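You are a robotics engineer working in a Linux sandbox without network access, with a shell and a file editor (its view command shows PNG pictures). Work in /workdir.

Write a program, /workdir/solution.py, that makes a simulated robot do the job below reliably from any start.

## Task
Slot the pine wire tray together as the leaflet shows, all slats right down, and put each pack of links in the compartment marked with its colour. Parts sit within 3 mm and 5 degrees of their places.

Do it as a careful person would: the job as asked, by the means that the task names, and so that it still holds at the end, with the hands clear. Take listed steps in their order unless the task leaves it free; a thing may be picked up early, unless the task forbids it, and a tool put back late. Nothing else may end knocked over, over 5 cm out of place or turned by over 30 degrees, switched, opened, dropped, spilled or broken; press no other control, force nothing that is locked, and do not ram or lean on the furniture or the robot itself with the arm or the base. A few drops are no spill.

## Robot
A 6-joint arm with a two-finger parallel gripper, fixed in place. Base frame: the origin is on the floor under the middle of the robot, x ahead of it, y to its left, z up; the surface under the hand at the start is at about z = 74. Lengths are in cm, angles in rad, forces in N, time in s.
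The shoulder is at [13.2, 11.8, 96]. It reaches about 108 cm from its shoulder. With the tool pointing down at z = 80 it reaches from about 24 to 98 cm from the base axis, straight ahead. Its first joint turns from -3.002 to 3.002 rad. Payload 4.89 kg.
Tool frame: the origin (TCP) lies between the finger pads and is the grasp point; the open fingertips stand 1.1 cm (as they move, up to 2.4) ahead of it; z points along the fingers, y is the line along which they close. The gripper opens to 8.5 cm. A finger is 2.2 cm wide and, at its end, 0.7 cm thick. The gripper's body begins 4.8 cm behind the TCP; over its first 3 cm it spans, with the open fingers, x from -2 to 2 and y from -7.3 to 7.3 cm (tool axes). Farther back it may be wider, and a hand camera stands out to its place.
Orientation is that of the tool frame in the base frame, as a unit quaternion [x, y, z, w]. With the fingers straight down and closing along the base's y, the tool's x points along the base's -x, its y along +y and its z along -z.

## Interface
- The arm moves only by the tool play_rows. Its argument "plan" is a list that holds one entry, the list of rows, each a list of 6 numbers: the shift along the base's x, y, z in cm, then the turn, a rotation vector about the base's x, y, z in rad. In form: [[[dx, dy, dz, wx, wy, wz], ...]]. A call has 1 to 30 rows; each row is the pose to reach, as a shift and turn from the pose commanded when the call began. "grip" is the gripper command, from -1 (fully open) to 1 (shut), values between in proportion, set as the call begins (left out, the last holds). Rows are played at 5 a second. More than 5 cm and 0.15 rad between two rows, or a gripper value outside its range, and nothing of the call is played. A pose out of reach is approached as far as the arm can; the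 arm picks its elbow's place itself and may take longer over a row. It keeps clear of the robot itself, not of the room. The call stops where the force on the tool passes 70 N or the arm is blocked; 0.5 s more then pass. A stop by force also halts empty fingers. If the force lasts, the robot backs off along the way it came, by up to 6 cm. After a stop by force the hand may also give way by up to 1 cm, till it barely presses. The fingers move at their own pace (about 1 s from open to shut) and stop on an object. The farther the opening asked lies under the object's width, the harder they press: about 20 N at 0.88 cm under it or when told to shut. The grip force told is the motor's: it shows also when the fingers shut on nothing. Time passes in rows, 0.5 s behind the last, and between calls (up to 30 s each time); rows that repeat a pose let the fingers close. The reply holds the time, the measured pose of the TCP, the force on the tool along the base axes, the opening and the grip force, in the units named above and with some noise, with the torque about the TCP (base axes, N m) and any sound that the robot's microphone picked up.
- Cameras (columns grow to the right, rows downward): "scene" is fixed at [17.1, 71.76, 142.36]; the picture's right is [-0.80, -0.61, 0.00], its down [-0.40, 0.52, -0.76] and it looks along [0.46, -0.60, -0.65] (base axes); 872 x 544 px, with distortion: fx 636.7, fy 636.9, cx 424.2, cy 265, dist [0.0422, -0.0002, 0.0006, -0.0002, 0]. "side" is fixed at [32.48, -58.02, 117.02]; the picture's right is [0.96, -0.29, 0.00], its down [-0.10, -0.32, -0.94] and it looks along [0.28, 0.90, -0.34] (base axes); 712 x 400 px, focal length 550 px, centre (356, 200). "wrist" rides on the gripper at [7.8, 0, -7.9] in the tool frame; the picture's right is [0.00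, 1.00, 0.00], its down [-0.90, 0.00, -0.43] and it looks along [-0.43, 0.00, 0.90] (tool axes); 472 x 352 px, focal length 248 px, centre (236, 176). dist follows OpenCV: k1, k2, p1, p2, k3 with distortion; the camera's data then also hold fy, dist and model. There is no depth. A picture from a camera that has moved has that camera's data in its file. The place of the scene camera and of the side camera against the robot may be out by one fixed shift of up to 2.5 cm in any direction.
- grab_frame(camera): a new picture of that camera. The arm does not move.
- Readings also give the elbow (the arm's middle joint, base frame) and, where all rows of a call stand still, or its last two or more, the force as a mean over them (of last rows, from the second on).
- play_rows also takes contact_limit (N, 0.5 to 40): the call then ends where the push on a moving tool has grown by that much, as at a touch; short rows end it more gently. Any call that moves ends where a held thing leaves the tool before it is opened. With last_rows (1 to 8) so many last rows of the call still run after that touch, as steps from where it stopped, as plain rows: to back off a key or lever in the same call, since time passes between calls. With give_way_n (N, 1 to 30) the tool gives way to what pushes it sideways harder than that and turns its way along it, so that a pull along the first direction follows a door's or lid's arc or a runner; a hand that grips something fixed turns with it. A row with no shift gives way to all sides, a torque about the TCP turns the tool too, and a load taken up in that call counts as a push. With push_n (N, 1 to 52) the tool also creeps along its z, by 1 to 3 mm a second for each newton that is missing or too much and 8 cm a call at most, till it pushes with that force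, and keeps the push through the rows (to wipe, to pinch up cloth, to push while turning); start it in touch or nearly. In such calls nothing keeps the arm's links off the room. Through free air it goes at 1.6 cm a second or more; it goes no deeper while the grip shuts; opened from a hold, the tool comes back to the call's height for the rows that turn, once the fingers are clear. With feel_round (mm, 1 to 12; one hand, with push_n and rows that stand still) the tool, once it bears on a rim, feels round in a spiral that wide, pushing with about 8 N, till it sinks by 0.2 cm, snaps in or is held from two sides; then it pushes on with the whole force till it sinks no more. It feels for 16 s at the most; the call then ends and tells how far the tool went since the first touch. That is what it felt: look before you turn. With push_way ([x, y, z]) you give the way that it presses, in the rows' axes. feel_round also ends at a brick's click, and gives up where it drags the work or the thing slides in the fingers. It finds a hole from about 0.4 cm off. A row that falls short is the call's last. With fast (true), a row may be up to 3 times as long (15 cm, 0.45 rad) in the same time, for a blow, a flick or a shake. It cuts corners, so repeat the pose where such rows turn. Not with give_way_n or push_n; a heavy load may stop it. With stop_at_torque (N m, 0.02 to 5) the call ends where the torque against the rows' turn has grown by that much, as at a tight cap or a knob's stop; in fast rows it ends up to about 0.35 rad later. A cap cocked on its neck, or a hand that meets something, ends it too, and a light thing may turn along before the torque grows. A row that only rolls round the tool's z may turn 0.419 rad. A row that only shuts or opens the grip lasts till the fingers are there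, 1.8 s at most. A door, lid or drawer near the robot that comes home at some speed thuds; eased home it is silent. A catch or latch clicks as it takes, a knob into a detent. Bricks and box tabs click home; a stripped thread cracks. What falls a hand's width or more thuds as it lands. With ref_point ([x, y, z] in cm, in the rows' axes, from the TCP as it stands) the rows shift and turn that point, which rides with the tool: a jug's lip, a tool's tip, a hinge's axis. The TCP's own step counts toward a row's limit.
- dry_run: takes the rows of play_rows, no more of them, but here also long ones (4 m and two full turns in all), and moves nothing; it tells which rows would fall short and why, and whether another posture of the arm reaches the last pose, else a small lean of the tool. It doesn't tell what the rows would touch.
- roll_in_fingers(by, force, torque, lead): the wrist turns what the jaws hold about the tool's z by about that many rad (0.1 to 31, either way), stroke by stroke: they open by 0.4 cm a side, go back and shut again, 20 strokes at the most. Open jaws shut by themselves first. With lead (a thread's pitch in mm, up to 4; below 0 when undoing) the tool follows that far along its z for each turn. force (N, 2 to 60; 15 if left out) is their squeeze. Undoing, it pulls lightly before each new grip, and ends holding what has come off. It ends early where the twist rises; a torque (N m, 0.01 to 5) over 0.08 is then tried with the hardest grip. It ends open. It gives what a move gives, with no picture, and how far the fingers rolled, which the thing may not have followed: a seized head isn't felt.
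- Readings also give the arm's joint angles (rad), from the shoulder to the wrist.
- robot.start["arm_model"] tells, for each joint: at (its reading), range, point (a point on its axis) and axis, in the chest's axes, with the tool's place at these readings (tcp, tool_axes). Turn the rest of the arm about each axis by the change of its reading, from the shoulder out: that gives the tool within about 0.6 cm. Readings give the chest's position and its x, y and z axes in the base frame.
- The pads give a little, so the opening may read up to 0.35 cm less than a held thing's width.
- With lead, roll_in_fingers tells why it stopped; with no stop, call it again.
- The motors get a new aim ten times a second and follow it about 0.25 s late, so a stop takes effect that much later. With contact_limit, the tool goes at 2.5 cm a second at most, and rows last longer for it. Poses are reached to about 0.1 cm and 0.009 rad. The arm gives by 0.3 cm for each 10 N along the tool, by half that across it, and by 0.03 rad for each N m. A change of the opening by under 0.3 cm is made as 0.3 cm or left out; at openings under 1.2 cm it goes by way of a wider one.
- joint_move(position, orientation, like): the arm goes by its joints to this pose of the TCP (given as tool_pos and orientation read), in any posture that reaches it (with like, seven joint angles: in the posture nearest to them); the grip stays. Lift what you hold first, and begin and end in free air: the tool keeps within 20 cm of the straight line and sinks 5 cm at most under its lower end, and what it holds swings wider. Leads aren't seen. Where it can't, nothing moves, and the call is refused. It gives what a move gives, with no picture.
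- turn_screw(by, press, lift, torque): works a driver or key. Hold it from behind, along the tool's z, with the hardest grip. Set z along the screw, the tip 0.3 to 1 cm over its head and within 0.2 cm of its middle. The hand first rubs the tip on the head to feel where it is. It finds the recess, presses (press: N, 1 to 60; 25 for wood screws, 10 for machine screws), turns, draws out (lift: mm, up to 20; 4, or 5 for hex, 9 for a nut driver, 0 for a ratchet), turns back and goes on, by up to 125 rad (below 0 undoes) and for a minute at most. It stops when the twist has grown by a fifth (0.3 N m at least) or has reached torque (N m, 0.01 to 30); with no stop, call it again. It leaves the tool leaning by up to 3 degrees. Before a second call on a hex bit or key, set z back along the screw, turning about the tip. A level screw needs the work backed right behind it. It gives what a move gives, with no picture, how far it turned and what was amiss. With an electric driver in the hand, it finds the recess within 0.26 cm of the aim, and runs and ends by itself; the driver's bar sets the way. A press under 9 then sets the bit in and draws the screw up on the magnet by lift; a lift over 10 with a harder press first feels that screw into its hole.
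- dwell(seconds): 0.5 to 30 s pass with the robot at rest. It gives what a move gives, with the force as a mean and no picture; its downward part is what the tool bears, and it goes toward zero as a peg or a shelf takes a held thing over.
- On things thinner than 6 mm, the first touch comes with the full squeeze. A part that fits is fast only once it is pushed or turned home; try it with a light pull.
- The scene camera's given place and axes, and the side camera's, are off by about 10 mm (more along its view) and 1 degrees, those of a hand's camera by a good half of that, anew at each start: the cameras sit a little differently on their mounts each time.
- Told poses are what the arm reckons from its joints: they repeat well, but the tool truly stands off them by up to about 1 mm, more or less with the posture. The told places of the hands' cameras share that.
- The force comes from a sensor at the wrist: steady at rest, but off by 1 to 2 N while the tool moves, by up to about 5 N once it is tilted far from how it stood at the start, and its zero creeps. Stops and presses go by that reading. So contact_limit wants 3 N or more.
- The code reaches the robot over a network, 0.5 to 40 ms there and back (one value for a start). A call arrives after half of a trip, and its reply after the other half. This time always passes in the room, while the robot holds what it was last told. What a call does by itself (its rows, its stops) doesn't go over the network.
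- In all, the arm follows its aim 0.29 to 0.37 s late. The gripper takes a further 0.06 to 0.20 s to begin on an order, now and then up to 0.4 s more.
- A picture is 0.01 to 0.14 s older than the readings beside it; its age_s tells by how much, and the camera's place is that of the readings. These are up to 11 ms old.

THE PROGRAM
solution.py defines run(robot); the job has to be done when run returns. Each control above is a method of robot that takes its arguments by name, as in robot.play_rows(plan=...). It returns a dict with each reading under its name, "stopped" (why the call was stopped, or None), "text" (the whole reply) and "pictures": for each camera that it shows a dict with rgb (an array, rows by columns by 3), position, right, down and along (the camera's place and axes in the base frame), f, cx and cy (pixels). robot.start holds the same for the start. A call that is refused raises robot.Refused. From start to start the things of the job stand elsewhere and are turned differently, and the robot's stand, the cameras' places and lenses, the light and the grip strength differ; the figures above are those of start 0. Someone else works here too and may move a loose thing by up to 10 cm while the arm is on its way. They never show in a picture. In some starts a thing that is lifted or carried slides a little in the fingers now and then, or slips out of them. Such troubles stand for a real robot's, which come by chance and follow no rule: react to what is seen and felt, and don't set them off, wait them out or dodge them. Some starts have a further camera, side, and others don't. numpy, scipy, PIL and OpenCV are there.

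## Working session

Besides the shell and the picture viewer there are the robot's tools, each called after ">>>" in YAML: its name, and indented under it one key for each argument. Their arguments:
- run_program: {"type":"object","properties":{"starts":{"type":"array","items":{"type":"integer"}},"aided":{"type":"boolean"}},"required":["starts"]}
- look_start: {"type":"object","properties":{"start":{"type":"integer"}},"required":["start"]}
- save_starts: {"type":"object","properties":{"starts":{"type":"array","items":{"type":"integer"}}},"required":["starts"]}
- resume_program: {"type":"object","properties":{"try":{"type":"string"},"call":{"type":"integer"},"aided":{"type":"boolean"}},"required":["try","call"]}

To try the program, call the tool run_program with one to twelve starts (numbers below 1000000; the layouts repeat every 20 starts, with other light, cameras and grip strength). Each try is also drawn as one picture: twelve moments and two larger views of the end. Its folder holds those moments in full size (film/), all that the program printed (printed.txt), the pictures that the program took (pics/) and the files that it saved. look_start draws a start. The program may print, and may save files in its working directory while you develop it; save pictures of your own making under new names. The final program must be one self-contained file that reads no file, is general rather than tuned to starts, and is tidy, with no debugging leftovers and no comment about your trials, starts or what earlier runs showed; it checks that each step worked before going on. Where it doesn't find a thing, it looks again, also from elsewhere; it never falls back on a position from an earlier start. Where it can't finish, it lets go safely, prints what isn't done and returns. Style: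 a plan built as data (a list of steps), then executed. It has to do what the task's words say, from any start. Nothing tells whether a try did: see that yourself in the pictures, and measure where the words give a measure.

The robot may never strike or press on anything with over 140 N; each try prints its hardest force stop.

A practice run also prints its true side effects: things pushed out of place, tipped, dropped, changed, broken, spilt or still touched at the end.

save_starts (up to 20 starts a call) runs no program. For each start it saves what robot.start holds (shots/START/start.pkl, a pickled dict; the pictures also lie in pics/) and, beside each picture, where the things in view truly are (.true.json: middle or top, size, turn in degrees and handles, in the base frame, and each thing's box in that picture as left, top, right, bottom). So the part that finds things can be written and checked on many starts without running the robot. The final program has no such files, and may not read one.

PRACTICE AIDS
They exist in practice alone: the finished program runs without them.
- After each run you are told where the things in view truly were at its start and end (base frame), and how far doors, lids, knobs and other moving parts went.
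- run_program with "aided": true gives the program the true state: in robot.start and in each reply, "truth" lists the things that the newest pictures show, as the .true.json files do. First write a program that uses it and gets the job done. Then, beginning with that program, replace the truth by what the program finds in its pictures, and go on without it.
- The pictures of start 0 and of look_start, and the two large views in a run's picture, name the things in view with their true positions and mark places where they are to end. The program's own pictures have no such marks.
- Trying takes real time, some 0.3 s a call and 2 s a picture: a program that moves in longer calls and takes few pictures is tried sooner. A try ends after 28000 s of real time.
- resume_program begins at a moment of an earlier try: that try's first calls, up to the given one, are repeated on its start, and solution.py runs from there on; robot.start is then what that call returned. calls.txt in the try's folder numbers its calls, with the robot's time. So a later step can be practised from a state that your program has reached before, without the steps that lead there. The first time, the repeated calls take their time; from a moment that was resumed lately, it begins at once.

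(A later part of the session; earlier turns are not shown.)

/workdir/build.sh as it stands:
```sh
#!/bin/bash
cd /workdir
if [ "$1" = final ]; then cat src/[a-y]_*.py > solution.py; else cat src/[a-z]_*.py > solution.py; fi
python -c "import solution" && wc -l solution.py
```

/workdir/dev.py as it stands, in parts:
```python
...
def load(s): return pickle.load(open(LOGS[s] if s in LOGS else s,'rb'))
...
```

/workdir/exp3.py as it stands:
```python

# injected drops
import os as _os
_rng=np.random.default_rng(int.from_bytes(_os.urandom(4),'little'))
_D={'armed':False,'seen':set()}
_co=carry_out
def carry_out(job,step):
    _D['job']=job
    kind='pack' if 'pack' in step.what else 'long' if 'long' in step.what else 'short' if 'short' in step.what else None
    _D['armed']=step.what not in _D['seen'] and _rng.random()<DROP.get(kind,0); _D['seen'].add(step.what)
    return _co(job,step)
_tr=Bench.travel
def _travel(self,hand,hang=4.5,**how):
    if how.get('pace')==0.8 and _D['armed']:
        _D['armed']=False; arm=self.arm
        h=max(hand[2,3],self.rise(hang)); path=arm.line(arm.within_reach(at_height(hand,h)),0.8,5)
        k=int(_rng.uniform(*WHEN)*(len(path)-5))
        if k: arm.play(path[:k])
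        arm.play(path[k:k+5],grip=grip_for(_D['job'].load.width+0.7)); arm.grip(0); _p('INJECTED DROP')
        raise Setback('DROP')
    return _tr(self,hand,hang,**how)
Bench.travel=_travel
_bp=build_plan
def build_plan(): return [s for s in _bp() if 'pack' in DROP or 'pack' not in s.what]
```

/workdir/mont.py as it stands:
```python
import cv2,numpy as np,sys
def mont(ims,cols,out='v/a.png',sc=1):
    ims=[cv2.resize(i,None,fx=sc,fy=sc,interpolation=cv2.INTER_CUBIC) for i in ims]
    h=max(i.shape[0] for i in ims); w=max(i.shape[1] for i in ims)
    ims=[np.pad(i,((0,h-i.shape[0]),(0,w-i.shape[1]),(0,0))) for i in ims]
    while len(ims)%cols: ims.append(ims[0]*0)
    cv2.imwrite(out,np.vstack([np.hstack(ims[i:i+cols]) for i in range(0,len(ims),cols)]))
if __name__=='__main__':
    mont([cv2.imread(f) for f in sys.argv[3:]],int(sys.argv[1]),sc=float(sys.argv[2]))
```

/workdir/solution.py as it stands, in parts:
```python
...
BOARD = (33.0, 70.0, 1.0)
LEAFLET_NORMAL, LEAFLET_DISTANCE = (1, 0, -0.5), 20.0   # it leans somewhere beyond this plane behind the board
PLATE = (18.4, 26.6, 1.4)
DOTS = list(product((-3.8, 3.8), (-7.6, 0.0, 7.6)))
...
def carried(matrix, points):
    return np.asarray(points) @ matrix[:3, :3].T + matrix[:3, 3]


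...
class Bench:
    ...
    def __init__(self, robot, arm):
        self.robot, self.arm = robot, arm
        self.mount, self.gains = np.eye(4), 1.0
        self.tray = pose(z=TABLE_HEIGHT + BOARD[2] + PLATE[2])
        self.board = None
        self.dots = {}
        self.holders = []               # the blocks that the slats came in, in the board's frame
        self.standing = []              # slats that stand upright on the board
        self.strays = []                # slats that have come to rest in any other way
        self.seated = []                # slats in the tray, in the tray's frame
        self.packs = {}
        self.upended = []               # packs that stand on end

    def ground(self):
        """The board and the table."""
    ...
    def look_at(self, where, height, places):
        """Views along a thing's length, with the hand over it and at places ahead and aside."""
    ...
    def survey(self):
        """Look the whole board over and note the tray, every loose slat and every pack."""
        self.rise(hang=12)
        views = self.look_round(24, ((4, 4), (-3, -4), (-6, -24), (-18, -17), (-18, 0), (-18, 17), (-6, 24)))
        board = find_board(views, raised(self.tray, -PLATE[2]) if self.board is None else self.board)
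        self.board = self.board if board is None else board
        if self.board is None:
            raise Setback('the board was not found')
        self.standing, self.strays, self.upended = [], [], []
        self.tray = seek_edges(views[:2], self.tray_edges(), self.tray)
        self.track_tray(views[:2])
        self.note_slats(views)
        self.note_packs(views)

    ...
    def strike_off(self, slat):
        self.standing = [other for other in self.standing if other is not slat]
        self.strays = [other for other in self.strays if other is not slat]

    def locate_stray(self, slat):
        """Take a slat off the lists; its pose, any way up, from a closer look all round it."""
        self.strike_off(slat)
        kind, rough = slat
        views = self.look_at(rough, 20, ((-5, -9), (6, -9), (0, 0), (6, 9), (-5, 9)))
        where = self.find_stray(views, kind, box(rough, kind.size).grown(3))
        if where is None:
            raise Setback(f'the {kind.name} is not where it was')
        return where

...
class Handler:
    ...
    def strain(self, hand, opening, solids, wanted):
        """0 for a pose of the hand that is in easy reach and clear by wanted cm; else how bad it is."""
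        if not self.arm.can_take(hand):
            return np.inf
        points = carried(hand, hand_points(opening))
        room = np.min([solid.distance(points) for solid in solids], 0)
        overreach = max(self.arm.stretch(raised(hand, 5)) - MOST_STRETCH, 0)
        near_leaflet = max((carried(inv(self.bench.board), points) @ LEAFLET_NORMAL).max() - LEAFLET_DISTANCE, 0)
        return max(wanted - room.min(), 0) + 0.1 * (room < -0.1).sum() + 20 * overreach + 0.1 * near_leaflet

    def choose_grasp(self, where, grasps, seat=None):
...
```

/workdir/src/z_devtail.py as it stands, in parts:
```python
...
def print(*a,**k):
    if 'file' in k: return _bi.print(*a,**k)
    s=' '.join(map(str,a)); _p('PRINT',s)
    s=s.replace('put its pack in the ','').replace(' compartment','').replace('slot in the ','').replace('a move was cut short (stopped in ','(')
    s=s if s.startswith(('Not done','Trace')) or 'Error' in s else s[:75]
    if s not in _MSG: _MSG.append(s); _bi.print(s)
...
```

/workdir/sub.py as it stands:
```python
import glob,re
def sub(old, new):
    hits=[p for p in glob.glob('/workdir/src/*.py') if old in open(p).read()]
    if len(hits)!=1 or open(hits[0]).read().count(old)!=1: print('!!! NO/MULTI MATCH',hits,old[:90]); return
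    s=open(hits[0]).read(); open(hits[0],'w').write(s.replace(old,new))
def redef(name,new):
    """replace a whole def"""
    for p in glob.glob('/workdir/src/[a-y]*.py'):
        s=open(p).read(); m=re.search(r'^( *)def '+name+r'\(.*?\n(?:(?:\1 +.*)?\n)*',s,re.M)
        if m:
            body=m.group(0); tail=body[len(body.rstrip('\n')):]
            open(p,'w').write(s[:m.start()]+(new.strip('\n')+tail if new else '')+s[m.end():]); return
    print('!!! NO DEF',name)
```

```bash
cd /workdir && grep -vE "^(>>|   =) (approach|pick|reach_in|close_on|find_stray|carry)|>> choose|= fit_edges|pic |grip': -1.0|^!! (pick|stand|take|ins|slot|reach)|packs|standing" runs/043_start1703/out.txt | cut -c1-210 | head -50
```

```text
>> survey
   = find_board <69.41 21.04 75.00|0.0 0.0 0.0>
   strays ['(long slat <85.85 20.36 75.68|82.4 0.6 119.5>)'] 
>> slot_slat long slat <7.60 0.00 2.10|90.0 0.0 0.0>
>> insert_slat long slat <7.60 0.00 2.10|90.0 0.0 0.0>
>> take_slat long slat <7.60 0.00 2.10|90.0 0.0 0.0>
   = choose_grasp (0.00 ((25.40 0.60 5.80) <0.00 0.00 2.00|0.0 0.0 0.0> <0.00 0.00 -2.00|0.0 0.0 0.0> 0.60 1.80 <0.00 0.00 2.90|0.0 0.0 0.0> 0.00) <69.50 45.56 79.90|0.0 0.0 0.0> None)
>> stand_up (long slat <85.85 20.36 75.68|82.4 0.6 119.5>)
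>> locate_stray (long slat <85.85 20.36 75.68|82.4 0.6 119.5>)
   = locate_stray <86.98 20.36 75.00|83.9 1.2 102.7>
   = choose_grasp (0.56 ((25.40 0.60 5.80) <-5.70 1.71 0.00|0.0 0.0 -90.0> <5.70 -0.00 -1.71|0.0 0.0 90.0> 5.80 6.50 <0.00 0.00 0.30|0.0 0.0 90.0> 0.10) <86.75 14.69 76.79|83.9 1.2 12.7> None)
      #25 t=149.6 <88.33 16.15 88.99|50.2 1.0 10.6> F[-0.4, 0.3, -0.3] M[-0.05, -0.05, -0.02] w6.52 {'grip': -0.53} 
      #26 t=151.6 <87.76 14.68 87.37|83.9 1.3 12.8> F[-0.5, 0.4, -0.4] M[-0.05, -0.05, 0.0] w6.52 {'grip': -0.53} 
      #27 t=153.5 <87.77 14.67 81.21|83.9 1.3 12.8> F[-0.4, -0.4, 0.3] M[0.05, -0.06, -0.02] w6.52 {} 
      #28 t=155.9 <86.96 14.69 77.68|83.8 1.2 12.1> F[-1.1, 0.1, 0.2] M[-0.02, -0.09, -0.01] w6.52 {'cont': 6} STOP : the force on the tool chang
PRINT slot in the far long slat: a move was cut short (stopped in row 5: the force on the tool changed by as much as was asked; the commanded pose now lies on the row's line, as far along as the tool got)
      #29 t=157.8 <86.96 14.69 87.41|83.8 1.2 12.2> F[-0.2, 0.1, -0.5] M[-0.02, -0.01, -0.02] w6.52 {} 
>> survey
      #30 t=159.4 <86.92 14.68 94.97|83.8 1.2 12.2> F[-0.7, -0.3, -0.7] M[0.03, -0.07, -0.05] w6.52 {} 
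   = find_board <69.41 21.04 75.00|0.3 0.0 0.0>
   strays ['(long slat <85.89 20.69 75.65|82.6 0.8 118.3>)'] 
>> slot_slat long slat <7.60 0.00 2.10|90.0 0.0 0.0>
>> insert_slat long slat <7.60 0.00 2.10|90.0 0.0 0.0>
>> take_slat long slat <7.60 0.00 2.10|90.0 0.0 0.0>
   = choose_grasp (0.00 ((25.40 0.60 5.80) <0.00 0.00 2.00|0.0 0.0 0.0> <0.00 0.00 -2.00|0.0 0.0 0.0> 0.60 1.80 <0.00 0.00 2.90|0.0 0.0 0.0> 0.00) <69.49 45.55 79.90|0.1 0.0 0.0> None)
>> stand_up (long slat <85.89 20.69 75.65|82.6 0.8 118.3>)
>> locate_stray (long slat <85.89 20.69 75.65|82.6 0.8 118.3>)
   = locate_stray <87.02 20.40 75.08|83.8 1.0 100.0>
   = choose_grasp (0.48 ((25.40 0.60 5.80) <0.00 1.71 0.00|0.0 0.0 -90.0> <0.00 -0.00 -1.71|0.0 0.0 90.0> 5.80 6.50 <0.00 0.00 0.30|0.0 0.0 90.0> 0.10) <87.32 20.40 76.76|83.8 1.0 10.0> None)
      #55 t=221.2 <88.53 20.76 88.69|56.2 0.7 8.4> F[-0.2, 0.5, -0.6] M[-0.08, 0.0, 0.01] w6.52 {'grip': -0.53} 
      #56 t=223.0 <88.04 20.40 87.44|83.7 1.2 10.2> F[-0.1, 0.2, -0.3] M[-0.02, 0.0, -0.01] w6.52 {'grip': -0.53} 
      #57 t=224.8 <88.12 20.42 81.23|83.7 1.2 10.2> F[-0.3, -0.4, -0.3] M[0.03, -0.06, -0.02] w6.52 {} 
      #58 t=227.2 <87.43 20.35 77.51|83.7 1.2 10.0> F[-0.8, 0.2, 0.0] M[-0.01, -0.09, 0.01] w6.52 {'cont': 6} 
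      #59 t=228.2 <87.45 20.43 77.45|83.7 1.2 9.8> F[-1.2, 0.1, 0.3] M[0.03, -0.13, 0.01] w6.52 {'cont': 4} STOP : the force on the tool chang
      #60 t=229.3 <87.42 20.42 77.68|83.7 1.1 10.1> F[-0.4, -0.1, -0.7] M[-0.01, -0.04, -0.03] w6.52 {} 
      #61 t=231.9 <87.41 20.40 77.77|83.7 1.1 10.1> F[-0.6, 0.1, 2.0] M[0.03, 0.01, -0.01] w0.0 {'grip': 1.0} 
>> release 6.50
      #62 t=234.5 <87.50 20.41 77.64|83.6 1.2 10.0> F[-0.2, -0.3, 0.0] M[0.02, -0.02, -0.02] w6.56 {'grip': -0.53} 
      #63 t=235.9 <88.23 20.35 82.11|83.6 1.2 10.0> F[-0.8, 0.0, -0.8] M[-0.01, -0.09, -0.01] w6.56 {} 
!! close_on the fingers did not close on it as they should
PRINT slot in the far long slat: the fingers did not close on it as they should
      #64 t=237.4 <88.25 20.38 87.43|83.6 1.2 10.0> F[-0.3, 0.2, -0.4] M[-0.03, -0.03, -0.02] w6.56 {} 
>> survey
      #65 t=239.0 <86.97 20.06 94.95|83.6 1.2 10.0> F[-0.4, -0.5, -0.6] M[0.07, -0.05, -0.03] w6.56 {} 
   = find_board <69.61 21.04 75.00|0.0 0.0 0.0>
   strays ['(long slat <85.27 20.71 76.41|-91.8 0.5 38.8>)'] 
>> slot_slat long slat <7.60 0.00 2.10|90.0 0.0 0.0>
>> insert_slat long slat <7.60 0.00 2.10|90.0 0.0 0.0>
>> take_slat long slat <7.60 0.00 2.10|90.0 0.0 0.0>
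   = choose_grasp (0.00 ((25.40 0.60 5.80) <0.00 0.00 2.00|0.0 0.0 0.0> <0.00 0.00 -2.00|0.0 0.0 0.0> 0.60 1.80 <0.00 0.00 2.90|0.0 0.0 0.0> 0.00) <69.48 45.55 79.90|0.0 0.0 0.0> None)
```

```bash
cd /workdir && cat > ed9.py <<'E'
from sub import *
sub("""        near_leaflet = max((carried(inv(self.bench.board), points) @ LEAFLET_NORMAL).max() - LEAFLET_DISTANCE, 0)
        return max(wanted - room.min(), 0) + 0.1 * (room < -0.1).sum() + 20 * overreach + 0.1 * near_leaflet
""","""        return max(wanted - room.min(), 0) + 0.1 * (room < -0.1).sum() + 20 * overreach
""")
sub("""LEAFLET_NORMAL, LEAFLET_DISTANCE = (1, 0, -0.5), 20.0   # it leans somewhere beyond this plane behind the board
""","")
E
python ed9.py; ./build.sh final; cp solution.py final_044.py; diff final_039.py final_044.py | wc -l; grep -vE "^(>>|   =) (approach|pick|reach_in|close_on|find_stray|carry)|>> choose|pic |grip': -1.0|^!! (pick|stand|take|ins|slot|reach)|packs" runs/042_start1708/out.txt | sed -n '/INJECT/,/= set_down/p' | cut -c1-230 | head -40; ./build.sh; (echo "DROP={'long':0.2,'short':0.5};WHEN=(0.03,1.0)"; cat exp3.py) >> solution.py
```

```text
1685 solution.py
76
INJECTED DROP
!! carry_over DROP
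!! feel_into_slot DROP
PRINT slot in the middle long slat: DROP
>> survey
      #74 t=137.8 <86.54 26.47 94.84|79.9 -5.0 -0.3> F[-0.1, -0.6, -0.3] M[0.1, -0.01, 0.0] w0.0 {} 
   = find_board <84.60 26.04 74.97|0.1 0.0 0.0>
   = fit_edges (<88.05 26.05 76.37|0.1 0.0 0.0> 0.91)
   = fit_edges (<88.05 26.05 76.37|0.1 0.0 0.0> 0.91)
   = fit_edges (<96.04 26.30 77.87|-89.7 0.0 0.0> 0.96)
   = fit_edges (<84.49 55.06 77.87|0.1 0.0 0.0> 0.98)
   = fit_edges (<84.55 0.04 77.47|0.1 0.0 0.0> 1.00)
   = fit_edges (<84.54 8.05 77.47|0.0 0.0 0.0> 1.00)
   = fit_edges (<84.54 4.05 77.47|0.1 0.0 0.0> 1.00)
   = fit_edges (<84.54 -3.97 77.47|-0.0 0.0 0.0> 1.00)
   = fit_edges (<96.49 30.46 77.47|90.2 0.0 0.0> 0.83)
   = fit_edges (<86.95 31.08 77.87|69.9 0.0 0.0> 0.43)
   standing ['<84.49 55.06 77.87|0.1 0.0 0.0>', '<84.55 0.04 77.47|0.1 0.0 0.0>', '<84.54 8.05 77.47|0.0 0.0 0.0>', '<84.54 -3.97 77.47|-0.0 0.0 0.0>', '<84.54 4.05 77.47|0.1 0.0 0.0>'] 
   strays ['(long slat <86.50 31.08 79.27|70.4 -0.1 -5.9>)'] 
>> slot_slat long slat <0.00 0.00 2.10|90.0 0.0 0.0>
>> insert_slat long slat <0.00 0.00 2.10|90.0 0.0 0.0>
>> take_slat long slat <0.00 0.00 2.10|90.0 0.0 0.0>
   = choose_grasp (0.16 ((25.40 0.60 5.80) <-0.65 0.00 2.18|0.0 -15.0 0.0> <0.07 0.00 -2.28|0.0 15.0 0.0> 0.60 1.80 <0.00 0.00 2.90|0.0 0.0 0.0> 0.13) <83.83 55.06 80.05|0.1 -15.0 -0.0> None)
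>> stand_up (long slat <86.50 31.08 79.27|70.4 -0.1 -5.9>)
>> locate_stray (long slat <86.50 31.08 79.27|70.4 -0.1 -5.9>)
!! locate_stray the long slat is not where it was
PRINT slot in the middle long slat: the long slat is not where it was
>> survey
   = find_board <84.60 26.04 74.97|-0.1 0.0 0.0>
   = fit_edges (<88.03 26.03 76.37|0.2 0.0 0.0> 0.90)
   = fit_edges (<88.03 26.03 76.37|0.2 0.0 0.0> 0.90)
   = fit_edges (<96.01 26.33 77.87|-89.8 0.0 0.0> 0.98)
   = fit_edges (<84.48 55.05 77.87|0.0 0.0 0.0> 0.98)
   = fit_edges (<84.53 8.05 77.47|0.1 0.0 0.0> 1.00)
   = fit_edges (<84.53 4.04 77.47|0.1 0.0 0.0> 1.00)
   = fit_edges (<84.54 0.04 77.47|0.0 0.0 0.0> 1.00)
   = fit_edges (<84.54 -3.96 77.47|0.0 0.0 0.0> 1.00)
   = fit_edges (<86.87 30.87 77.87|69.9 0.0 0.0> 0.42)
   standing ['<84.48 55.05 77.87|0.0 0.0 0.0>', '<84.53 8.05 77.47|0.1 0.0 0.0>', '<84.53 4.04 77.47|0.1 0.0 0.0>', '<84.54 0.04 77.47|0.0 0.0 0.0>', '<84.54 -3.96 77.47|0.0 0.0 0.0>'] 
   strays ['(long slat <86.44 31.00 79.37|69.8 0.9 -3.3>)'] 
1748 solution.py
```

```bash
cd /workdir && grep -nE "find_stray|locate_stray|TRUTH" runs/042_start1708/out.txt | sed -n '24,62p' | cut -c1-150; cat > t35.py <<'E'
from dev import *
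L=load('runs/042_start1708/log.pkl'); I=[i for i,o in enumerate(L) if o['tag']=='locate_stray']; print(I)
mont([L[i]['pictures']['wrist']['rgb'][...,::-1] for i in I[:5]+[I[0]-7]],3,sc=.95)
E
python t35.py
```

```text
180:      #86 pic 23 wrist TRUTH blue link pack [70.5, 41.1, 76.1] yaw 75.0 tilt 0 inhand [  0.46  -1.94 -24.24]
182:      #88 pic 24 wrist TRUTH long notched slat [84.5, 55.0, 77.9] yaw 0.0 tilt 0 inhand [  6.5    7.5  -22.41]
193:>> find_stray (_ _ _ _ _ _ _) long slat (<83.10 26.04 79.97|0.1 0.0 0.0> _ _)
194:   = find_stray <86.50 31.08 79.27|70.4 -0.1 -5.9>
205:>> locate_stray (long slat <86.50 31.08 79.27|70.4 -0.1 -5.9>)
207:      #90 pic 25 wrist TRUTH white link pack [72.5, 33.5, 76.1] yaw 0.0 tilt 0 inhand [  1.35   2.55 -23.18]
209:      #92 pic 26 wrist TRUTH red link pack [72.5, 23.5, 76.1] yaw 0.0 tilt 0 inhand [ -0.22   5.93 -23.16]
211:      #94 pic 27 wrist TRUTH long notched slat [86.6, 30.9, 79.3] yaw 70.0 tilt 0 inhand [ -6.01   7.77 -19.89]
213:      #96 pic 28 wrist TRUTH long notched slat [86.6, 30.9, 79.3] yaw 70.0 tilt 0 inhand [-12.06  -1.26 -19.98]
215:      #98 pic 29 wrist TRUTH long notched slat [86.6, 30.9, 79.3] yaw 70.0 tilt 0 inhand [ -0.96  -1.21 -19.92]
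216:>> find_stray (_ _ _ _ _) long slat (<86.50 31.08 79.27|70.4 -0.1 -5.9> _ _)
217:!! locate_stray the long slat is not where it was
225:      #100 pic 30 wrist TRUTH long notched slat [86.6, 30.9, 79.3] yaw 70.0 tilt 0 inhand [ -0.96   2.54 -21.03]
227:      #102 pic 31 wrist TRUTH long notched slat [86.6, 30.9, 79.3] yaw 70.0 tilt 0 inhand [  1.48   8.87 -21.  ]
229:      #104 pic 32 wrist TRUTH short notched slat [84.5, 4.0, 77.5] yaw -90.0 tilt 0 inhand [  2.38   1.96 -22.84]
231:      #106 pic 33 wrist TRUTH green link pack [72.5, 13.5, 76.1] yaw 0.0 tilt 0 inhand [  2.37   4.49 -24.19]
233:      #108 pic 34 wrist TRUTH black link pack [72.5, 28.5, 76.1] yaw 0.0 tilt 0 inhand [  2.4    2.46 -24.24]
235:      #110 pic 35 wrist TRUTH blue link pack [70.5, 41.1, 76.1] yaw 75.0 tilt 0 inhand [  0.46  -1.87 -24.23]
237:      #112 pic 36 wrist TRUTH long notched slat [84.5, 55.0, 77.9] yaw 0.0 tilt 0 inhand [  6.33   7.64 -22.46]
247:>> find_stray (_ _ _ _ _ _ _) long slat (<83.10 26.05 79.97|-0.1 0.0 0.0> _ _)
248:   = find_stray <86.44 31.00 79.37|69.8 0.9 -3.3>
259:>> locate_stray (long slat <86.44 31.00 79.37|69.8 0.9 -3.3>)
261:      #114 pic 37 wrist TRUTH long notched slat [86.6, 30.9, 79.3] yaw 70.0 tilt 0 inhand [ 11.77   0.94 -20.03]
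263:      #116 pic 38 wrist TRUTH long notched slat [86.6, 30.9, 79.3] yaw 70.0 tilt 0 inhand [  0.77   0.99 -20.09]
265:      #118 pic 39 wrist TRUTH long notched slat [86.6, 30.9, 79.3] yaw 70.0 tilt 0 inhand [  6.79  -8.08 -20.  ]
267:      #120 pic 40 wrist TRUTH white link pack [72.5, 33.5, 76.1] yaw 0.0 tilt 0 inhand [ -1.68  -2.91 -23.24]
269:      #122 pic 41 wrist TRUTH red link pack [72.5, 23.5, 76.1] yaw 0.0 tilt 0 inhand [ -0.08  -6.35 -23.23]
270:>> find_stray (_ _ _ _ _) long slat (<86.44 31.00 79.37|69.8 0.9 -3.3> _ _)
271:   = find_stray <90.36 41.34 79.19|71.4 0.5 0.0>
272:   = locate_stray <90.36 41.34 79.19|71.4 0.5 0.0>
303:      #138 pic 42 wrist TRUTH long notched slat [95.6, 26.1, 78.5] yaw 90.0 tilt 0 inhand [  8.31  -2.22 -21.84]
305:      #140 pic 43 wrist TRUTH long notched slat [95.6, 26.1, 78.5] yaw 90.0 tilt 0 inhand [ 10.63   4.08 -21.8 ]
307:      #142 pic 44 wrist TRUTH short notched slat [84.5, 4.0, 77.5] yaw -90.0 tilt 0 inhand [  2.59   2.   -22.86]
309:      #144 pic 45 wrist TRUTH green link pack [72.5, 13.5, 76.1] yaw 0.0 tilt 0 inhand [  2.56   4.58 -24.22]
311:      #146 pic 46 wrist TRUTH black link pack [72.5, 28.5, 76.1] yaw 0.0 tilt 0 inhand [  2.52   2.51 -24.25]
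313:      #148 pic 47 wrist TRUTH long notched slat [75.7, 41.9, 79.6] yaw 0.0 tilt 8 inhand [  5.71  -1.05 -20.73]
315:      #150 pic 48 wrist TRUTH long notched slat [75.7, 41.9, 79.6] yaw 0.0 tilt 8 inhand [ -2.23  -5.37 -20.81]
326:>> find_stray (_ _ _ _ _ _ _) long slat (<83.10 26.04 79.97|0.1 0.0 0.0> _ _)
327:   = find_stray <75.68 41.97 79.51|-0.2 7.4 1.1>
[25, 26, 27, 28, 29, 37, 38, 39, 40, 41, 52, 53, 54, 55, 56]
```

View /workdir/v/a.png

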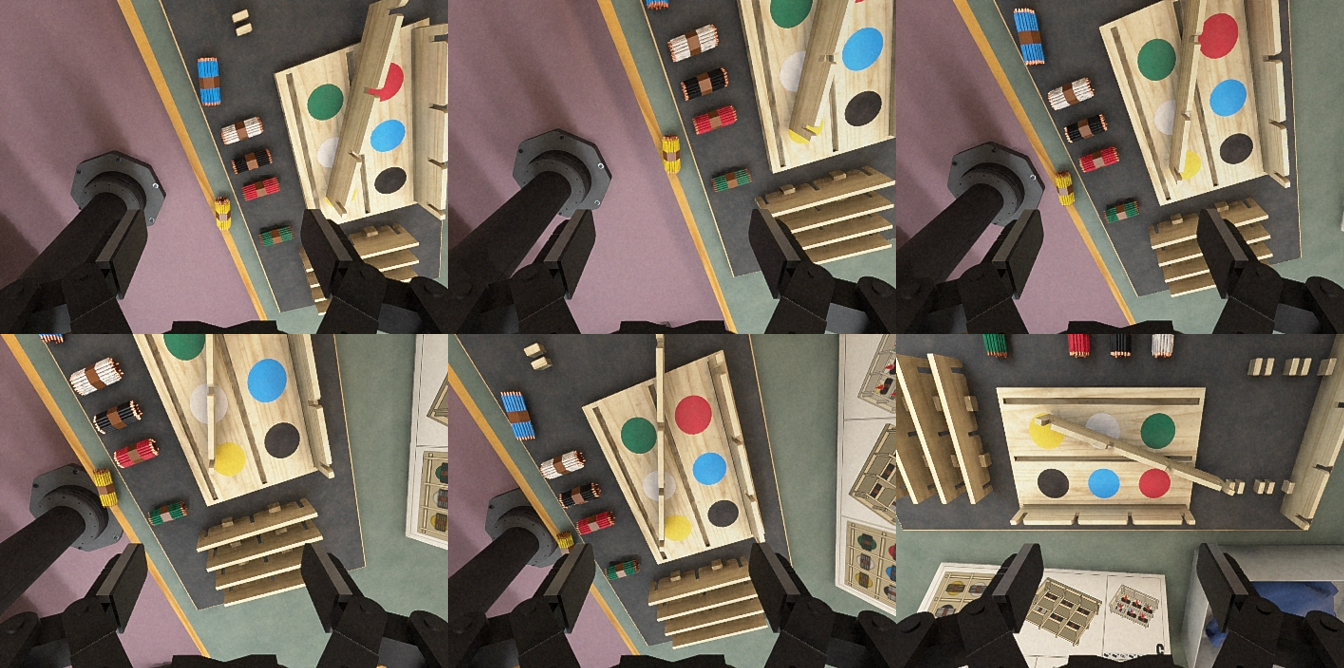

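```bash
cd /workdir && for d in runs/*/; do if [ -f $d/log.pkl ] && grep -q "TRUTH" $d/out.txt 2>/dev/null; then n=$(grep -c "^>> stand_up" $d/out.txt); [ $n -gt 0 ] && echo -n "$(basename $d):$n "; fi; done; echo; grep -E "calibrate|white_bal|read_dots" runs/042_start1708/out.txt; grep -m1 -A3 "^   standing" runs/042_start1708/out.txt | cut -c1-200
```

```text
016_start0:4 016_start8:4 018_start8:4 033_start0:3 033_start478:5 033_start562:3 033_start8:1 042_start1702:3 042_start1703:3 042_start1707:2 042_start1708:3 042_start1712:2 042_start1716:1 043_start1703:3 
>> calibrate_camera
   = calibrate (<0.05 0.13 -1.46|0.1 0.1 0.5> <88.00 26.05 76.37|0.1 0.0 0.0>)
   = white_balance _
   = read_dots {red:(3.80 7.60) yellow:(-3.80 -7.60) green:(-3.80 7.60) blue:(3.80 0.00) black:(3.80 -7.60) white:(-3.80 0.00)}
   standing ['<84.48 50.55 77.87|0.1 0.0 0.0>', '<84.48 55.05 77.87|0.1 0.0 0.0>', '<84.48 46.05 77.87|0.1 0.0 0.0>', '<84.56 0.05 77.47|0.0 0.0 0.0>', '<84.55 4.05 77.47|0.1 0.0 0.0>', '<84.56 -3.96 
   strays [] 
   packs {red:<72.53 23.53 76.09|0.1 0.0 0.0> yellow:<65.06 20.33 75.09|73.4 0.0 0.0> green:<72.54 13.51 76.09|0.2 0.0 0.0> blue:<70.47 41.20 76.34|74.9 0.0 0.0> black:<72.51 28.59 76.09|0.8 0.0 0.0> 
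>> slot_slat long slat <7.60 0.00 2.10|90.0 0.0 0.0>
```

```bash
cd /workdir && cat > ed10.py <<'E'
from sub import *
sub("""        self.upended = []               # packs that stand on end
""","""        self.upended = []               # packs that stand on end
        self.overview = []              # the views of the last survey, till a slat is taken
""")
sub("""        self.standing, self.strays, self.upended = [], [], []
""","""        self.standing, self.strays, self.upended, self.overview = [], [], [], views
""")
sub("""        self.strays = [other for other in self.strays if other is not slat]
""","""        self.strays = [other for other in self.strays if other is not slat]
        self.overview = []
""")
sub("""        self.strike_off(slat)
        kind, rough = slat
        views = self.look_at(rough, 20, ((-5, -9), (6, -9), (0, 0), (6, 9), (-5, 9)))
""","""        kind, rough = slat
        views = self.overview + self.look_at(rough, 20, ((-5, -9), (6, -9), (0, 0), (6, 9), (-5, 9)))
        self.strike_off(slat)
""")
E
python ed10.py; ./build.sh; (echo "DROP={'long':0.2,'short':0.5};WHEN=(0.03,1.0)"; cat exp3.py) >> solution.py
```

```text
1750 solution.py
```

>>> run_program:
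  starts: [1728,1736,1725,1739,1734,1738]
  aided: true

```text
start 1728: the program ran to its end; ended at 761 s after 373 calls; force stops 0; side effects: none; picture: runs/044_start1728/film.png
truly, at the start (base frame, cm): long notched slat middle [84.5, 46.0, 77.9], turned 0.0 degrees; long notched slat middle [84.5, 50.5, 77.9], turned 0.0 degrees; long notched slat middle [84.5, 55.0, 77.9], turned 0.0 degrees; short notched slat middle [84.5, 8.0, 77.5], turned -90.0 degrees; short notched slat middle [84.5, 4.0, 77.5], turned -90.0 degrees; short notched slat middle [84.5, 0.0, 77.5], turned -90.0 degrees; short notched slat middle [84.5, -4.0, 77.5], turned -90.0 degrees; red link pack middle [72.5, 23.5, 76.1], turned 0.0 degrees; blue link pack middle [70.5, 41.1, 76.1], turned 75.0 degrees; black link pack middle [72.5, 28.5, 76.1], turned 0.0 degrees; green link pack middle [72.5, 13.5, 76.1], turned 0.0 degrees; white link pack middle [72.5, 33.5, 76.1], turned 0.0 degrees; yellow link pack middle [65.1, 20.3, 75.1], turned -106.0 degrees; tray kit board middle [84.5, 26.0, 75.3], turned -90.0 degrees
truly, at the end (base frame, cm): long notched slat middle [95.5, 28.1, 78.5], turned 90.0 degrees; long notched slat middle [87.9, 28.0, 78.5], turned 90.0 degrees; long notched slat middle [80.3, 28.0, 78.5], turned -90.0 degrees; short notched slat middle [87.9, 39.4, 78.9], turned -90.0 degrees; short notched slat middle [88.0, 16.6, 78.9], turned -90.0 degrees; short notched slat middle [87.9, 31.8, 78.9], turned -90.0 degrees; short notched slat middle [87.9, 24.3, 78.9], turned 90.0 degrees; red link pack middle [72.5, 23.5, 76.1], turned 0.0 degrees; blue link pack middle [70.5, 41.1, 76.1], turned 75.0 degrees; black link pack middle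 [72.5, 28.5, 76.1], turned 0.0 degrees; green link pack middle [72.5, 13.5, 76.1], turned 0.0 degrees; white link pack middle [72.5, 33.5, 76.1], turned 0.0 degrees; yellow link pack middle [65.1, 20.3, 75.1], turned -106.0 degrees; tray kit board middle [84.5, 26.0, 75.3], turned -90.0 degrees; grooved pine floor middle [87.9, 28.0, 75.7], turned -90.0 degrees
right end short slat: DROP
right inner short slat: DROP
The tray is slotted together and stocked.
sim t 760.6 pics 75 real 953

start 1736: the program ran to its end; ended at 4378 s after 1716 calls; force stops 0; side effects: none; picture: runs/044_start1736/film.png
truly, at the start (base frame, cm): long notched slat middle [84.5, 41.0, 77.9], turned 0.0 degrees; long notched slat middle [84.5, 45.5, 77.9], turned 0.0 degrees; long notched slat middle [84.5, 50.0, 77.9], turned 0.0 degrees; short notched slat middle [84.5, 3.0, 77.5], turned -90.0 degrees; short notched slat middle [84.5, -1.0, 77.5], turned -90.0 degrees; short notched slat middle [84.5, -5.0, 77.5], turned -90.0 degrees; short notched slat middle [84.5, -9.0, 77.5], turned -90.0 degrees; red link pack middle [72.5, 18.5, 76.1], turned 0.0 degrees; blue link pack middle [68.1, 33.0, 76.1], turned -177.0 degrees; black link pack middle [72.5, 23.5, 76.1], turned 0.0 degrees; green link pack middle [72.5, 8.5, 76.1], turned 0.0 degrees; white link pack middle [72.5, 28.5, 76.1], turned 0.0 degrees; yellow link pack middle [66.8, 13.3, 75.8], turned -25.0 degrees
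truly, at the end (base frame, cm): long notched slat middle [96.3, 21.2, 78.5], turned 92.0 degrees; long notched slat middle [88.7, 21.0, 78.5], turned -88.0 degrees; long notched slat middle [81.1, 20.8, 78.5], turned 92.0 degrees; short notched slat middle [89.0, 9.6, 78.9], turned -88.0 degrees; short notched slat middle [88.4, 32.4, 78.9], turned -88.0 degrees; short notched slat middle [88.6, 24.8, 78.9], turned -88.0 degrees; short notched slat middle [77.3, 17.1, 76.4], turned -178.0 degrees; red link pack middle [72.3, 13.1, 76.1], turned -6.0 degrees; blue link pack middle [68.1, 33.0, 76.1], turned -177.0 degrees; black link pack middle [72.3, 26.3, 76.1], turned 9.0 degrees; green link pack middle [72.4, 5.9, 76.1], turned -2.0 degrees; white link pack middle [72.4, 29.9, 76.1], turned 3.0 degrees; yellow link pack middle [66.3, 13.1, 75.7], turned -34.0 degrees; grooved pine floor middle [88.7, 21.0, 75.7], turned -88.0 degrees; tray kit board middle [84.5, 21.0, 75.3], turned -90.0 degrees; blue work t-shirt middle [117.3, 52.4, 79.0], its own corners (two of the hem, then the upper outer ends) [[127.2, 48.1, 74.6], [124.0, 49.9, 74.5], [127.1, 56.4, 77.4], [127.0, 54.9, 74.8]], the middle of its top edge [111.5, 54.6, 82.2], 12% lying open
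near long slat: (row 22: the held thing left the tool; the commanded pose i
left end short slat: DROP
right end short slat: DROP
left inner short slat: DROP
left inner short slat: (row 3: the force on the tool changed by as much as 
right inner short slat: DROP
right inner short slat: no short slat was found standing free
right inner short slat: the fingers did not close on it as they should
Not done: right inner short slat; press the left end short slat right down; press the right end short slat right down; press the left inner short slat right down; press the right inner short slat right down; stand clear
sim t 4378.4 pics 582 real 5604

start 1725: the program ran to its end; ended at 1146 s after 532 calls; force stops 0; side effects: none; picture: runs/044_start1725/film.png
truly, at the start (base frame, cm): long notched slat middle [79.5, 31.0, 77.9], turned 0.0 degrees; long notched slat middle [79.5, 35.5, 77.9], turned 0.0 degrees; long notched slat middle [79.5, 40.0, 77.9], turned 0.0 degrees; short notched slat middle [79.5, -7.0, 77.5], turned -90.0 degrees; short notched slat middle [79.5, -11.0, 77.5], turned -90.0 degrees; short notched slat middle [79.5, -15.0, 77.5], turned -90.0 degrees; short notched slat middle [79.5, -19.0, 77.5], turned -90.0 degrees; red link pack middle [67.5, 8.5, 76.1], turned 0.0 degrees; blue link pack middle [66.6, 26.8, 76.1], turned -173.0 degrees; black link pack middle [60.5, 11.2, 75.1], turned 112.0 degrees; green link pack middle [65.5, -1.5, 76.1], turned -154.0 degrees; white link pack middle [68.8, 16.3, 76.1], turned 58.0 degrees; yellow link pack middle [67.5, 3.5, 76.1], turned 0.0 degrees
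truly, at the end (base frame, cm): long notched slat middle [90.7, 10.9, 78.5], turned -90.0 degrees; long notched slat middle [83.1, 10.9, 78.5], turned 90.0 degrees; long notched slat middle [75.5, 10.9, 78.5], turned -90.0 degrees; short notched slat middle [83.1, 7.1, 78.9], turned -90.0 degrees; short notched slat middle [83.1, 22.3, 78.9], turned -90.0 degrees; short notched slat middle [83.1, -0.5, 78.9], turned -90.0 degrees; short notched slat middle [83.1, 14.7, 78.9], turned -90.0 degrees; red link pack middle [67.5, 8.5, 76.1], turned 0.0 degrees; blue link pack middle [66.6, 26.8, 76.1], turned -173.0 degrees; black link pack middle [60.5, 11.2, 75.1], turned 112.0 degrees; green link pack middle [65.5, -1.5, 76.1], turned -154.0 degrees; white link pack middle [68.8, 16.3, 76.1], turned 58.0 degrees; yellow link pack middle [67.5, 3.5, 76.1], turned 0.0 degrees; tray kit board middle [79.5, 11.0, 75.3], turned -90.0 degrees; grooved pine floor middle [83.1, 10.9, 75.7], turned -90.0 degrees
left end short slat: DROP
right end short slat: DROP
right end short slat: the fingers did not close on it as they should
right end short slat: (row 5: the held thing left the tool; the commanded p
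The tray is slotted together and stocked.
sim t 1146.2 pics 124 real 1491

start 1739: the program ran to its end; ended at 939 s after 442 calls; force stops 0; side effects: none; picture: runs/044_start1739/film.png
truly, at the start (base frame, cm): long notched slat middle [64.5, 36.0, 77.9], turned 0.0 degrees; long notched slat middle [64.5, 40.5, 77.9], turned 0.0 degrees; long notched slat middle [64.5, 45.0, 77.9], turned 0.0 degrees; short notched slat middle [64.5, -2.0, 77.5], turned -90.0 degrees; short notched slat middle [64.5, -6.0, 77.5], turned -90.0 degrees; short notched slat middle [64.5, -10.0, 77.5], turned -90.0 degrees; short notched slat middle [64.5, -14.0, 77.5], turned -90.0 degrees; red link pack middle [52.5, 13.5, 76.1], turned 0.0 degrees; blue link pack middle [51.2, 28.0, 76.1], turned 107.0 degrees; black link pack middle [46.8, 19.3, 75.8], turned -143.0 degrees; green link pack middle [52.7, 2.5, 76.1], turned -12.0 degrees; white link pack middle [45.0, 26.4, 75.1], turned 80.0 degrees; yellow link pack middle [52.5, 8.5, 76.1], turned 0.0 degrees; grooved pine floor middle [68.0, 16.0, 75.7], turned -90.0 degrees; tray kit board middle [64.5, 16.0, 75.3], turned -90.0 degrees; wire tray leaflet middle [97.9, 3.1, 87.3], turned -81.0 degrees
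truly, at the end (base frame, cm): long notched slat middle [75.6, 16.0, 78.5], turned 90.0 degrees; long notched slat middle [68.0, 16.0, 78.5], turned -90.0 degrees; long notched slat middle [60.4, 16.0, 78.5], turned 90.0 degrees; short notched slat middle [68.0, 19.8, 78.9], turned -90.0 degrees; short notched slat middle [68.0, 27.4, 78.9], turned -90.0 degrees; short notched slat middle [68.0, 12.3, 78.9], turned -90.0 degrees; short notched slat middle [68.0, 4.6, 78.9], turned -90.0 degrees; red link pack middle [52.5, 13.5, 76.1], turned 0.0 degrees; blue link pack middle [51.2, 28.0, 76.1], turned 107.0 degrees; black link pack middle [46.7, 19.3, 75.8], turned -142.0 degrees; green link pack middle [52.7, 2.5, 76.1], turned -12.0 degrees; white link pack middle [45.0, 26.4, 75.1], turned 80.0 degrees; yellow link pack middle [52.5, 8.5, 76.1], turned 0.0 degrees; tray kit board middle [64.5, 16.0, 75.3], turned -90.0 degrees; grooved pine floor middle [68.0, 16.0, 75.7], turned -90.0 degrees
middle long slat: DROP
left end short slat: DROP
right end short slat: DROP
The tray is slotted together and stocked.
sim t 939.0 pics 95 real 1232

start 1734: the program ran to its end; ended at 1223 s after 560 calls; force stops 0; side effects: none; picture: runs/044_start1734/film.png
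truly, at the start (base frame, cm): long notched slat middle [69.5, 36.0, 77.9], turned 0.0 degrees; long notched slat middle [69.5, 40.5, 77.9], turned 0.0 degrees; long notched slat middle [69.5, 45.0, 77.9], turned 0.0 degrees; short notched slat middle [69.5, -2.0, 77.5], turned -90.0 degrees; short notched slat middle [69.5, -6.0, 77.5], turned -90.0 degrees; short notched slat middle [69.5, -10.0, 77.5], turned -90.0 degrees; short notched slat middle [69.5, -14.0, 77.5], turned -90.0 degrees; red link pack middle [50.7, 14.7, 75.1], turned -105.0 degrees; blue link pack middle [57.5, 28.5, 76.1], turned 0.0 degrees; black link pack middle [58.7, 17.4, 76.1], turned 155.0 degrees; green link pack middle [56.6, 2.3, 76.1], turned -120.0 degrees; white link pack middle [57.5, 23.5, 76.1], turned 0.0 degrees; yellow link pack middle [57.5, 8.5, 76.1], turned 0.0 degrees
truly, at the end (base frame, cm): long notched slat middle [80.7, 16.0, 78.5], turned 90.0 degrees; long notched slat middle [73.1, 16.0, 78.5], turned 90.0 degrees; long notched slat middle [65.5, 16.0, 78.5], turned 90.0 degrees; short notched slat middle [73.1, 27.4, 78.9], turned -90.0 degrees; short notched slat middle [73.1, 12.2, 78.9], turned 90.0 degrees; short notched slat middle [73.1, 4.6, 78.9], turned -90.0 degrees; short notched slat middle [73.1, 19.8, 78.9], turned 90.0 degrees; red link pack middle [50.7, 14.7, 75.1], turned -105.0 degrees; blue link pack middle [57.5, 28.5, 76.1], turned 0.0 degrees; black link pack middle [58.7, 17.4, 76.1], turned 155.0 degrees; green link pack middle [56.6, 2.3, 76.1], turned -120.0 degrees; white link pack middle [57.5, 23.5, 76.1], turned 0.0 degrees; yellow link pack middle [57.5, 8.5, 76.1], turned 0.0 degrees; tray kit board middle [69.5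, 16.0, 75.3], turned -90.0 degrees; grooved pine floor middle [73.1, 16.0, 75.7], turned -90.0 degrees
near long slat: the long slat has slid in the fingers
right end short slat: DROP
left inner short slat: DROP
left inner short slat: the fingers did not close on it as they should
right inner short slat: DROP
The tray is slotted together and stocked.
sim t 1222.8 pics 123 real 1508

start 1738: the program ran to its end; ended at 823 s after 397 calls; force stops 0; side effects: none; picture: runs/044_start1738/film.png
truly, at the start (base frame, cm): long notched slat middle [74.5, 41.0, 77.9], turned 0.0 degrees; long notched slat middle [74.5, 45.5, 77.9], turned 0.0 degrees; long notched slat middle [74.5, 50.0, 77.9], turned 0.0 degrees; short notched slat middle [74.5, 3.0, 77.5], turned -90.0 degrees; short notched slat middle [74.5, -1.0, 77.5], turned -90.0 degrees; short notched slat middle [74.5, -5.0, 77.5], turned -90.0 degrees; short notched slat middle [74.5, -9.0, 77.5], turned -90.0 degrees; red link pack middle [62.5, 18.5, 76.1], turned 0.0 degrees; blue link pack middle [59.3, 34.8, 76.1], turned 140.0 degrees; black link pack middle [62.5, 23.5, 76.1], turned 0.0 degrees; green link pack middle [62.5, 8.5, 76.1], turned 0.0 degrees; white link pack middle [54.5, 27.7, 75.1], turned 85.0 degrees; yellow link pack middle [62.5, 13.5, 76.1], turned 0.0 degrees
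truly, at the end (base frame, cm): long notched slat middle [85.6, 21.1, 78.5], turned -90.0 degrees; long notched slat middle [78.0, 21.1, 78.5], turned 90.0 degrees; long notched slat middle [70.4, 21.1, 78.5], turned -90.0 degrees; short notched slat middle [78.0, 24.9, 78.9], turned 90.0 degrees; short notched slat middle [78.0, 32.5, 78.9], turned -90.0 degrees; short notched slat middle [78.0, 17.3, 78.9], turned -90.0 degrees; short notched slat middle [78.0, 9.7, 78.9], turned -90.0 degrees; red link pack middle [62.5, 18.5, 76.1], turned 0.0 degrees; blue link pack middle [59.3, 34.8, 76.1], turned 140.0 degrees; black link pack middle [62.5, 23.5, 76.1], turned 0.0 degrees; green link pack middle [62.5, 8.5, 76.1], turned 0.0 degrees; white link pack middle [54.5, 27.7, 75.1], turned 85.0 degrees; yellow link pack middle [62.5, 13.5, 76.1], turned 0.0 degrees; tray kit board middle [74.5, 21.0, 75.3], turned -90.0 degrees; grooved pine floor middle [78.0, 21.0, 75.7], turned -90.0 degrees; wire tray leaflet middle [103.3, 10.8, 87.3], turned -91.0 degrees
left end short slat: DROP
right end short slat: the short slat has slid in the fingers
left inner short slat: DROP
The tray is slotted together and stocked.
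sim t 823.4 pics 77 real 1048
```

```bash
cd /workdir && cat > t36.py <<'E'
# error of locate_stray vs truth
from dev import *
import re
for run in sys.argv[1:]:
    try: L=load(f'runs/{run}/log.pkl')
    except Exception as e: print(run,'no log'); continue
    pic=0; o=[]
    for l in open(f'runs/{run}/out.txt'):
        m=re.search(r' pic (\d+)',l)
        if m: pic=int(m.group(1))
        if l.startswith('>> locate_stray'): r=np.array(re.findall(r'-?[\d.]+',l),float)
        if l.startswith('   = locate_stray'):
            c=np.array(re.findall(r'-?[\d.]+',l),float)
            T=[t for k in range(pic-4,pic+1) for t in L[k]['truth'] if 'slat' in t['name']]
            t=min(T,key=lambda t:norm(t['centre']-c[:3])); o.append(f"{norm(t['centre']-r[:3]):.1f}>{norm(t['centre']-c[:3]):.2f}/{abs(c[5])-t['tilt']:.0f}")
    print(run,*o[:22])
E
python t36.py 044_start{1728,1736,1725,1739,1734,1738} 042_start{1708,1702,1707,1712,1716}; grep -E "INJECT|= locate_stray|= lay_over|>> scoop|>> shove|!! (slot|scoop)" runs/044_start1736/out.txt | cut -c1-110 | tail -n +22 | head -50;  ls -la runs/044_start1736/ | head
```

```text
044_start1728 0.4>0.16/1 0.1>0.23/0
044_start1736 0.1>0.13/0 0.1>0.15/-0 0.1>0.07/1 0.1>0.11/1 0.1>0.09/0 0.1>0.07/-0 0.1>0.04/-0 0.1>0.16/-2 0.3>0.26/-2 0.3>0.26/-1 0.3>0.29/-2 0.2>0.23/-3 0.2>0.23/-3 0.2>0.19/-1 0.2>0.18/-2 0.4>0.26/-3 0.3>0.21/-4 0.2>0.23/-2 0.2>0.25/-0 0.3>0.26/-2 0.2>0.20/-2 0.3>0.28/-1
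044_start1725 0.2>0.21/-0 0.1>0.02/0 0.3>0.27/3 0.1>0.11/4 0.2>0.28/6 0.1>0.13/5
044_start1739 0.2>0.20/2 0.3>0.27/0 0.1>0.23/5
044_start1734 0.1>0.09/0 0.2>0.14/0 0.1>0.13/1 0.1>0.23/0 0.1>0.09/0 0.1>0.08/-0 0.1>0.16/-0
044_start1738 0.1>0.16/-0 0.0>0.15/-0
042_start1708 0.2>11.10/0 0.1>0.45/-8
042_start1702 0.2>0.08/0 0.1>0.09/0 0.2>0.10/4 0.1>0.10/0 0.1>0.46/-12
042_start1707 0.1>0.18/0 0.2>0.21/0
042_start1712 0.1>0.14/-0 0.1>0.15/-0 0.1>0.18/0
042_start1716 0.2>0.33/4 0.1>0.15/1
   = locate_stray <76.53 26.87 76.56|-90.4 -0.3 -123.1>
>> shove short slat <76.53 26.87 76.56|-90.4 -0.3 -123.1>
   = locate_stray <76.57 22.63 76.45|-90.0 0.2 -123.1>
>> shove short slat <76.57 22.63 76.45|-90.0 0.2 -123.1>
   = locate_stray <76.56 18.32 76.46|-90.3 0.2 -123.3>
>> shove short slat <76.56 18.32 76.46|-90.3 0.2 -123.3>
   = locate_stray <76.57 14.02 76.42|90.0 -0.4 122.1>
>> shove short slat <76.57 14.02 76.42|90.0 -0.4 122.1>
   = locate_stray <76.64 9.23 76.39|90.6 -0.1 120.7>
>> shove short slat <76.64 9.23 76.39|90.6 -0.1 120.7>
   = locate_stray <76.59 13.26 76.37|90.5 -0.6 121.0>
>> shove short slat <76.59 13.26 76.37|90.5 -0.6 121.0>
!! slot_slat no short slat was found standing free
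   = locate_stray <76.56 16.99 76.45|-90.0 0.5 -123.1>
>> shove short slat <76.56 16.99 76.45|-90.0 0.5 -123.1>
   = locate_stray <76.62 12.69 76.44|90.4 0.1 120.9>
>> shove short slat <76.62 12.69 76.44|90.4 0.1 120.9>
   = locate_stray <76.70 8.39 76.44|90.4 0.2 120.9>
!! slot_slat the fingers did not close on it as they should
   = locate_stray <76.99 8.27 76.29|90.5 0.5 116.2>
>> shove short slat <76.99 8.27 76.29|90.5 0.5 116.2>
   = locate_stray <76.96 12.30 76.30|-89.2 0.0 -118.2>
>> shove short slat <76.96 12.30 76.30|-89.2 0.0 -118.2>
   = locate_stray <76.88 16.25 76.30|-89.5 0.7 -119.5>
>> shove short slat <76.88 16.25 76.30|-89.5 0.7 -119.5>
   = locate_stray <76.78 20.37 76.34|90.3 -0.1 118.9>
>> shove short slat <76.78 20.37 76.34|90.3 -0.1 118.9>
   = locate_stray <76.95 16.18 76.31|-89.1 0.2 -118.4>
>> shove short slat <76.95 16.18 76.31|-89.1 0.2 -118.4>
   = locate_stray <77.07 11.93 76.23|-88.6 0.3 -118.3>
>> shove short slat <77.07 11.93 76.23|-88.6 0.3 -118.3>
!! slot_slat no short slat was found standing free
   = locate_stray <77.22 7.65 76.23|-88.7 -0.3 -115.1>
>> shove short slat <77.22 7.65 76.23|-88.7 -0.3 -115.1>
   = locate_stray <77.05 11.78 76.41|-89.1 -0.7 -117.5>
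!! slot_slat the fingers did not close on it as they should
   = locate_stray <77.21 11.68 76.24|-88.6 0.3 -117.4>
>> shove short slat <77.21 11.68 76.24|-88.6 0.3 -117.4>
   = locate_stray <77.27 11.47 76.26|91.4 -0.1 117.1>
>> shove short slat <77.27 11.47 76.26|91.4 -0.1 117.1>
   = locate_stray <77.28 11.45 76.23|91.4 -0.2 116.0>
>> shove short slat <77.28 11.45 76.23|91.4 -0.2 116.0>
   = locate_stray <77.21 15.45 76.26|91.3 -0.2 116.8>
>> shove short slat <77.21 15.45 76.26|91.3 -0.2 116.8>
   = locate_stray <77.20 12.79 76.17|-87.3 -0.1 -114.2>
>> shove short slat <77.20 12.79 76.17|-87.3 -0.1 -114.2>
   = locate_stray <77.16 12.79 76.19|-86.9 0.4 -115.6>
>> shove short slat <77.16 12.79 76.19|-86.9 0.4 -115.6>
!! slot_slat no short slat was found standing free
   = locate_stray <77.14 16.85 76.23|-88.7 0.1 -116.6>
total 292568
drwxr-xr-x   4 agent agent      4096 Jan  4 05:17 .
drwxr-xr-x 185 agent agent      4096 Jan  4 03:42 ..
-rw-r--r--   1 agent agent     40158 Jan  1  1970 calls.txt
drwxr-xr-x   2 agent agent      4096 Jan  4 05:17 film
-rw-r--r--   1 agent agent   1617243 Jan  1  1970 film.png
-rw-r--r--   1 agent agent 297467300 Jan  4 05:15 log.pkl
-rw-r--r--   1 agent agent    297137 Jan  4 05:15 out.txt
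drwxr-xr-x   2 agent agent     40960 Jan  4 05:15 pics
-rw-r--r--   1 agent agent       647 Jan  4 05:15 printed.txt
```

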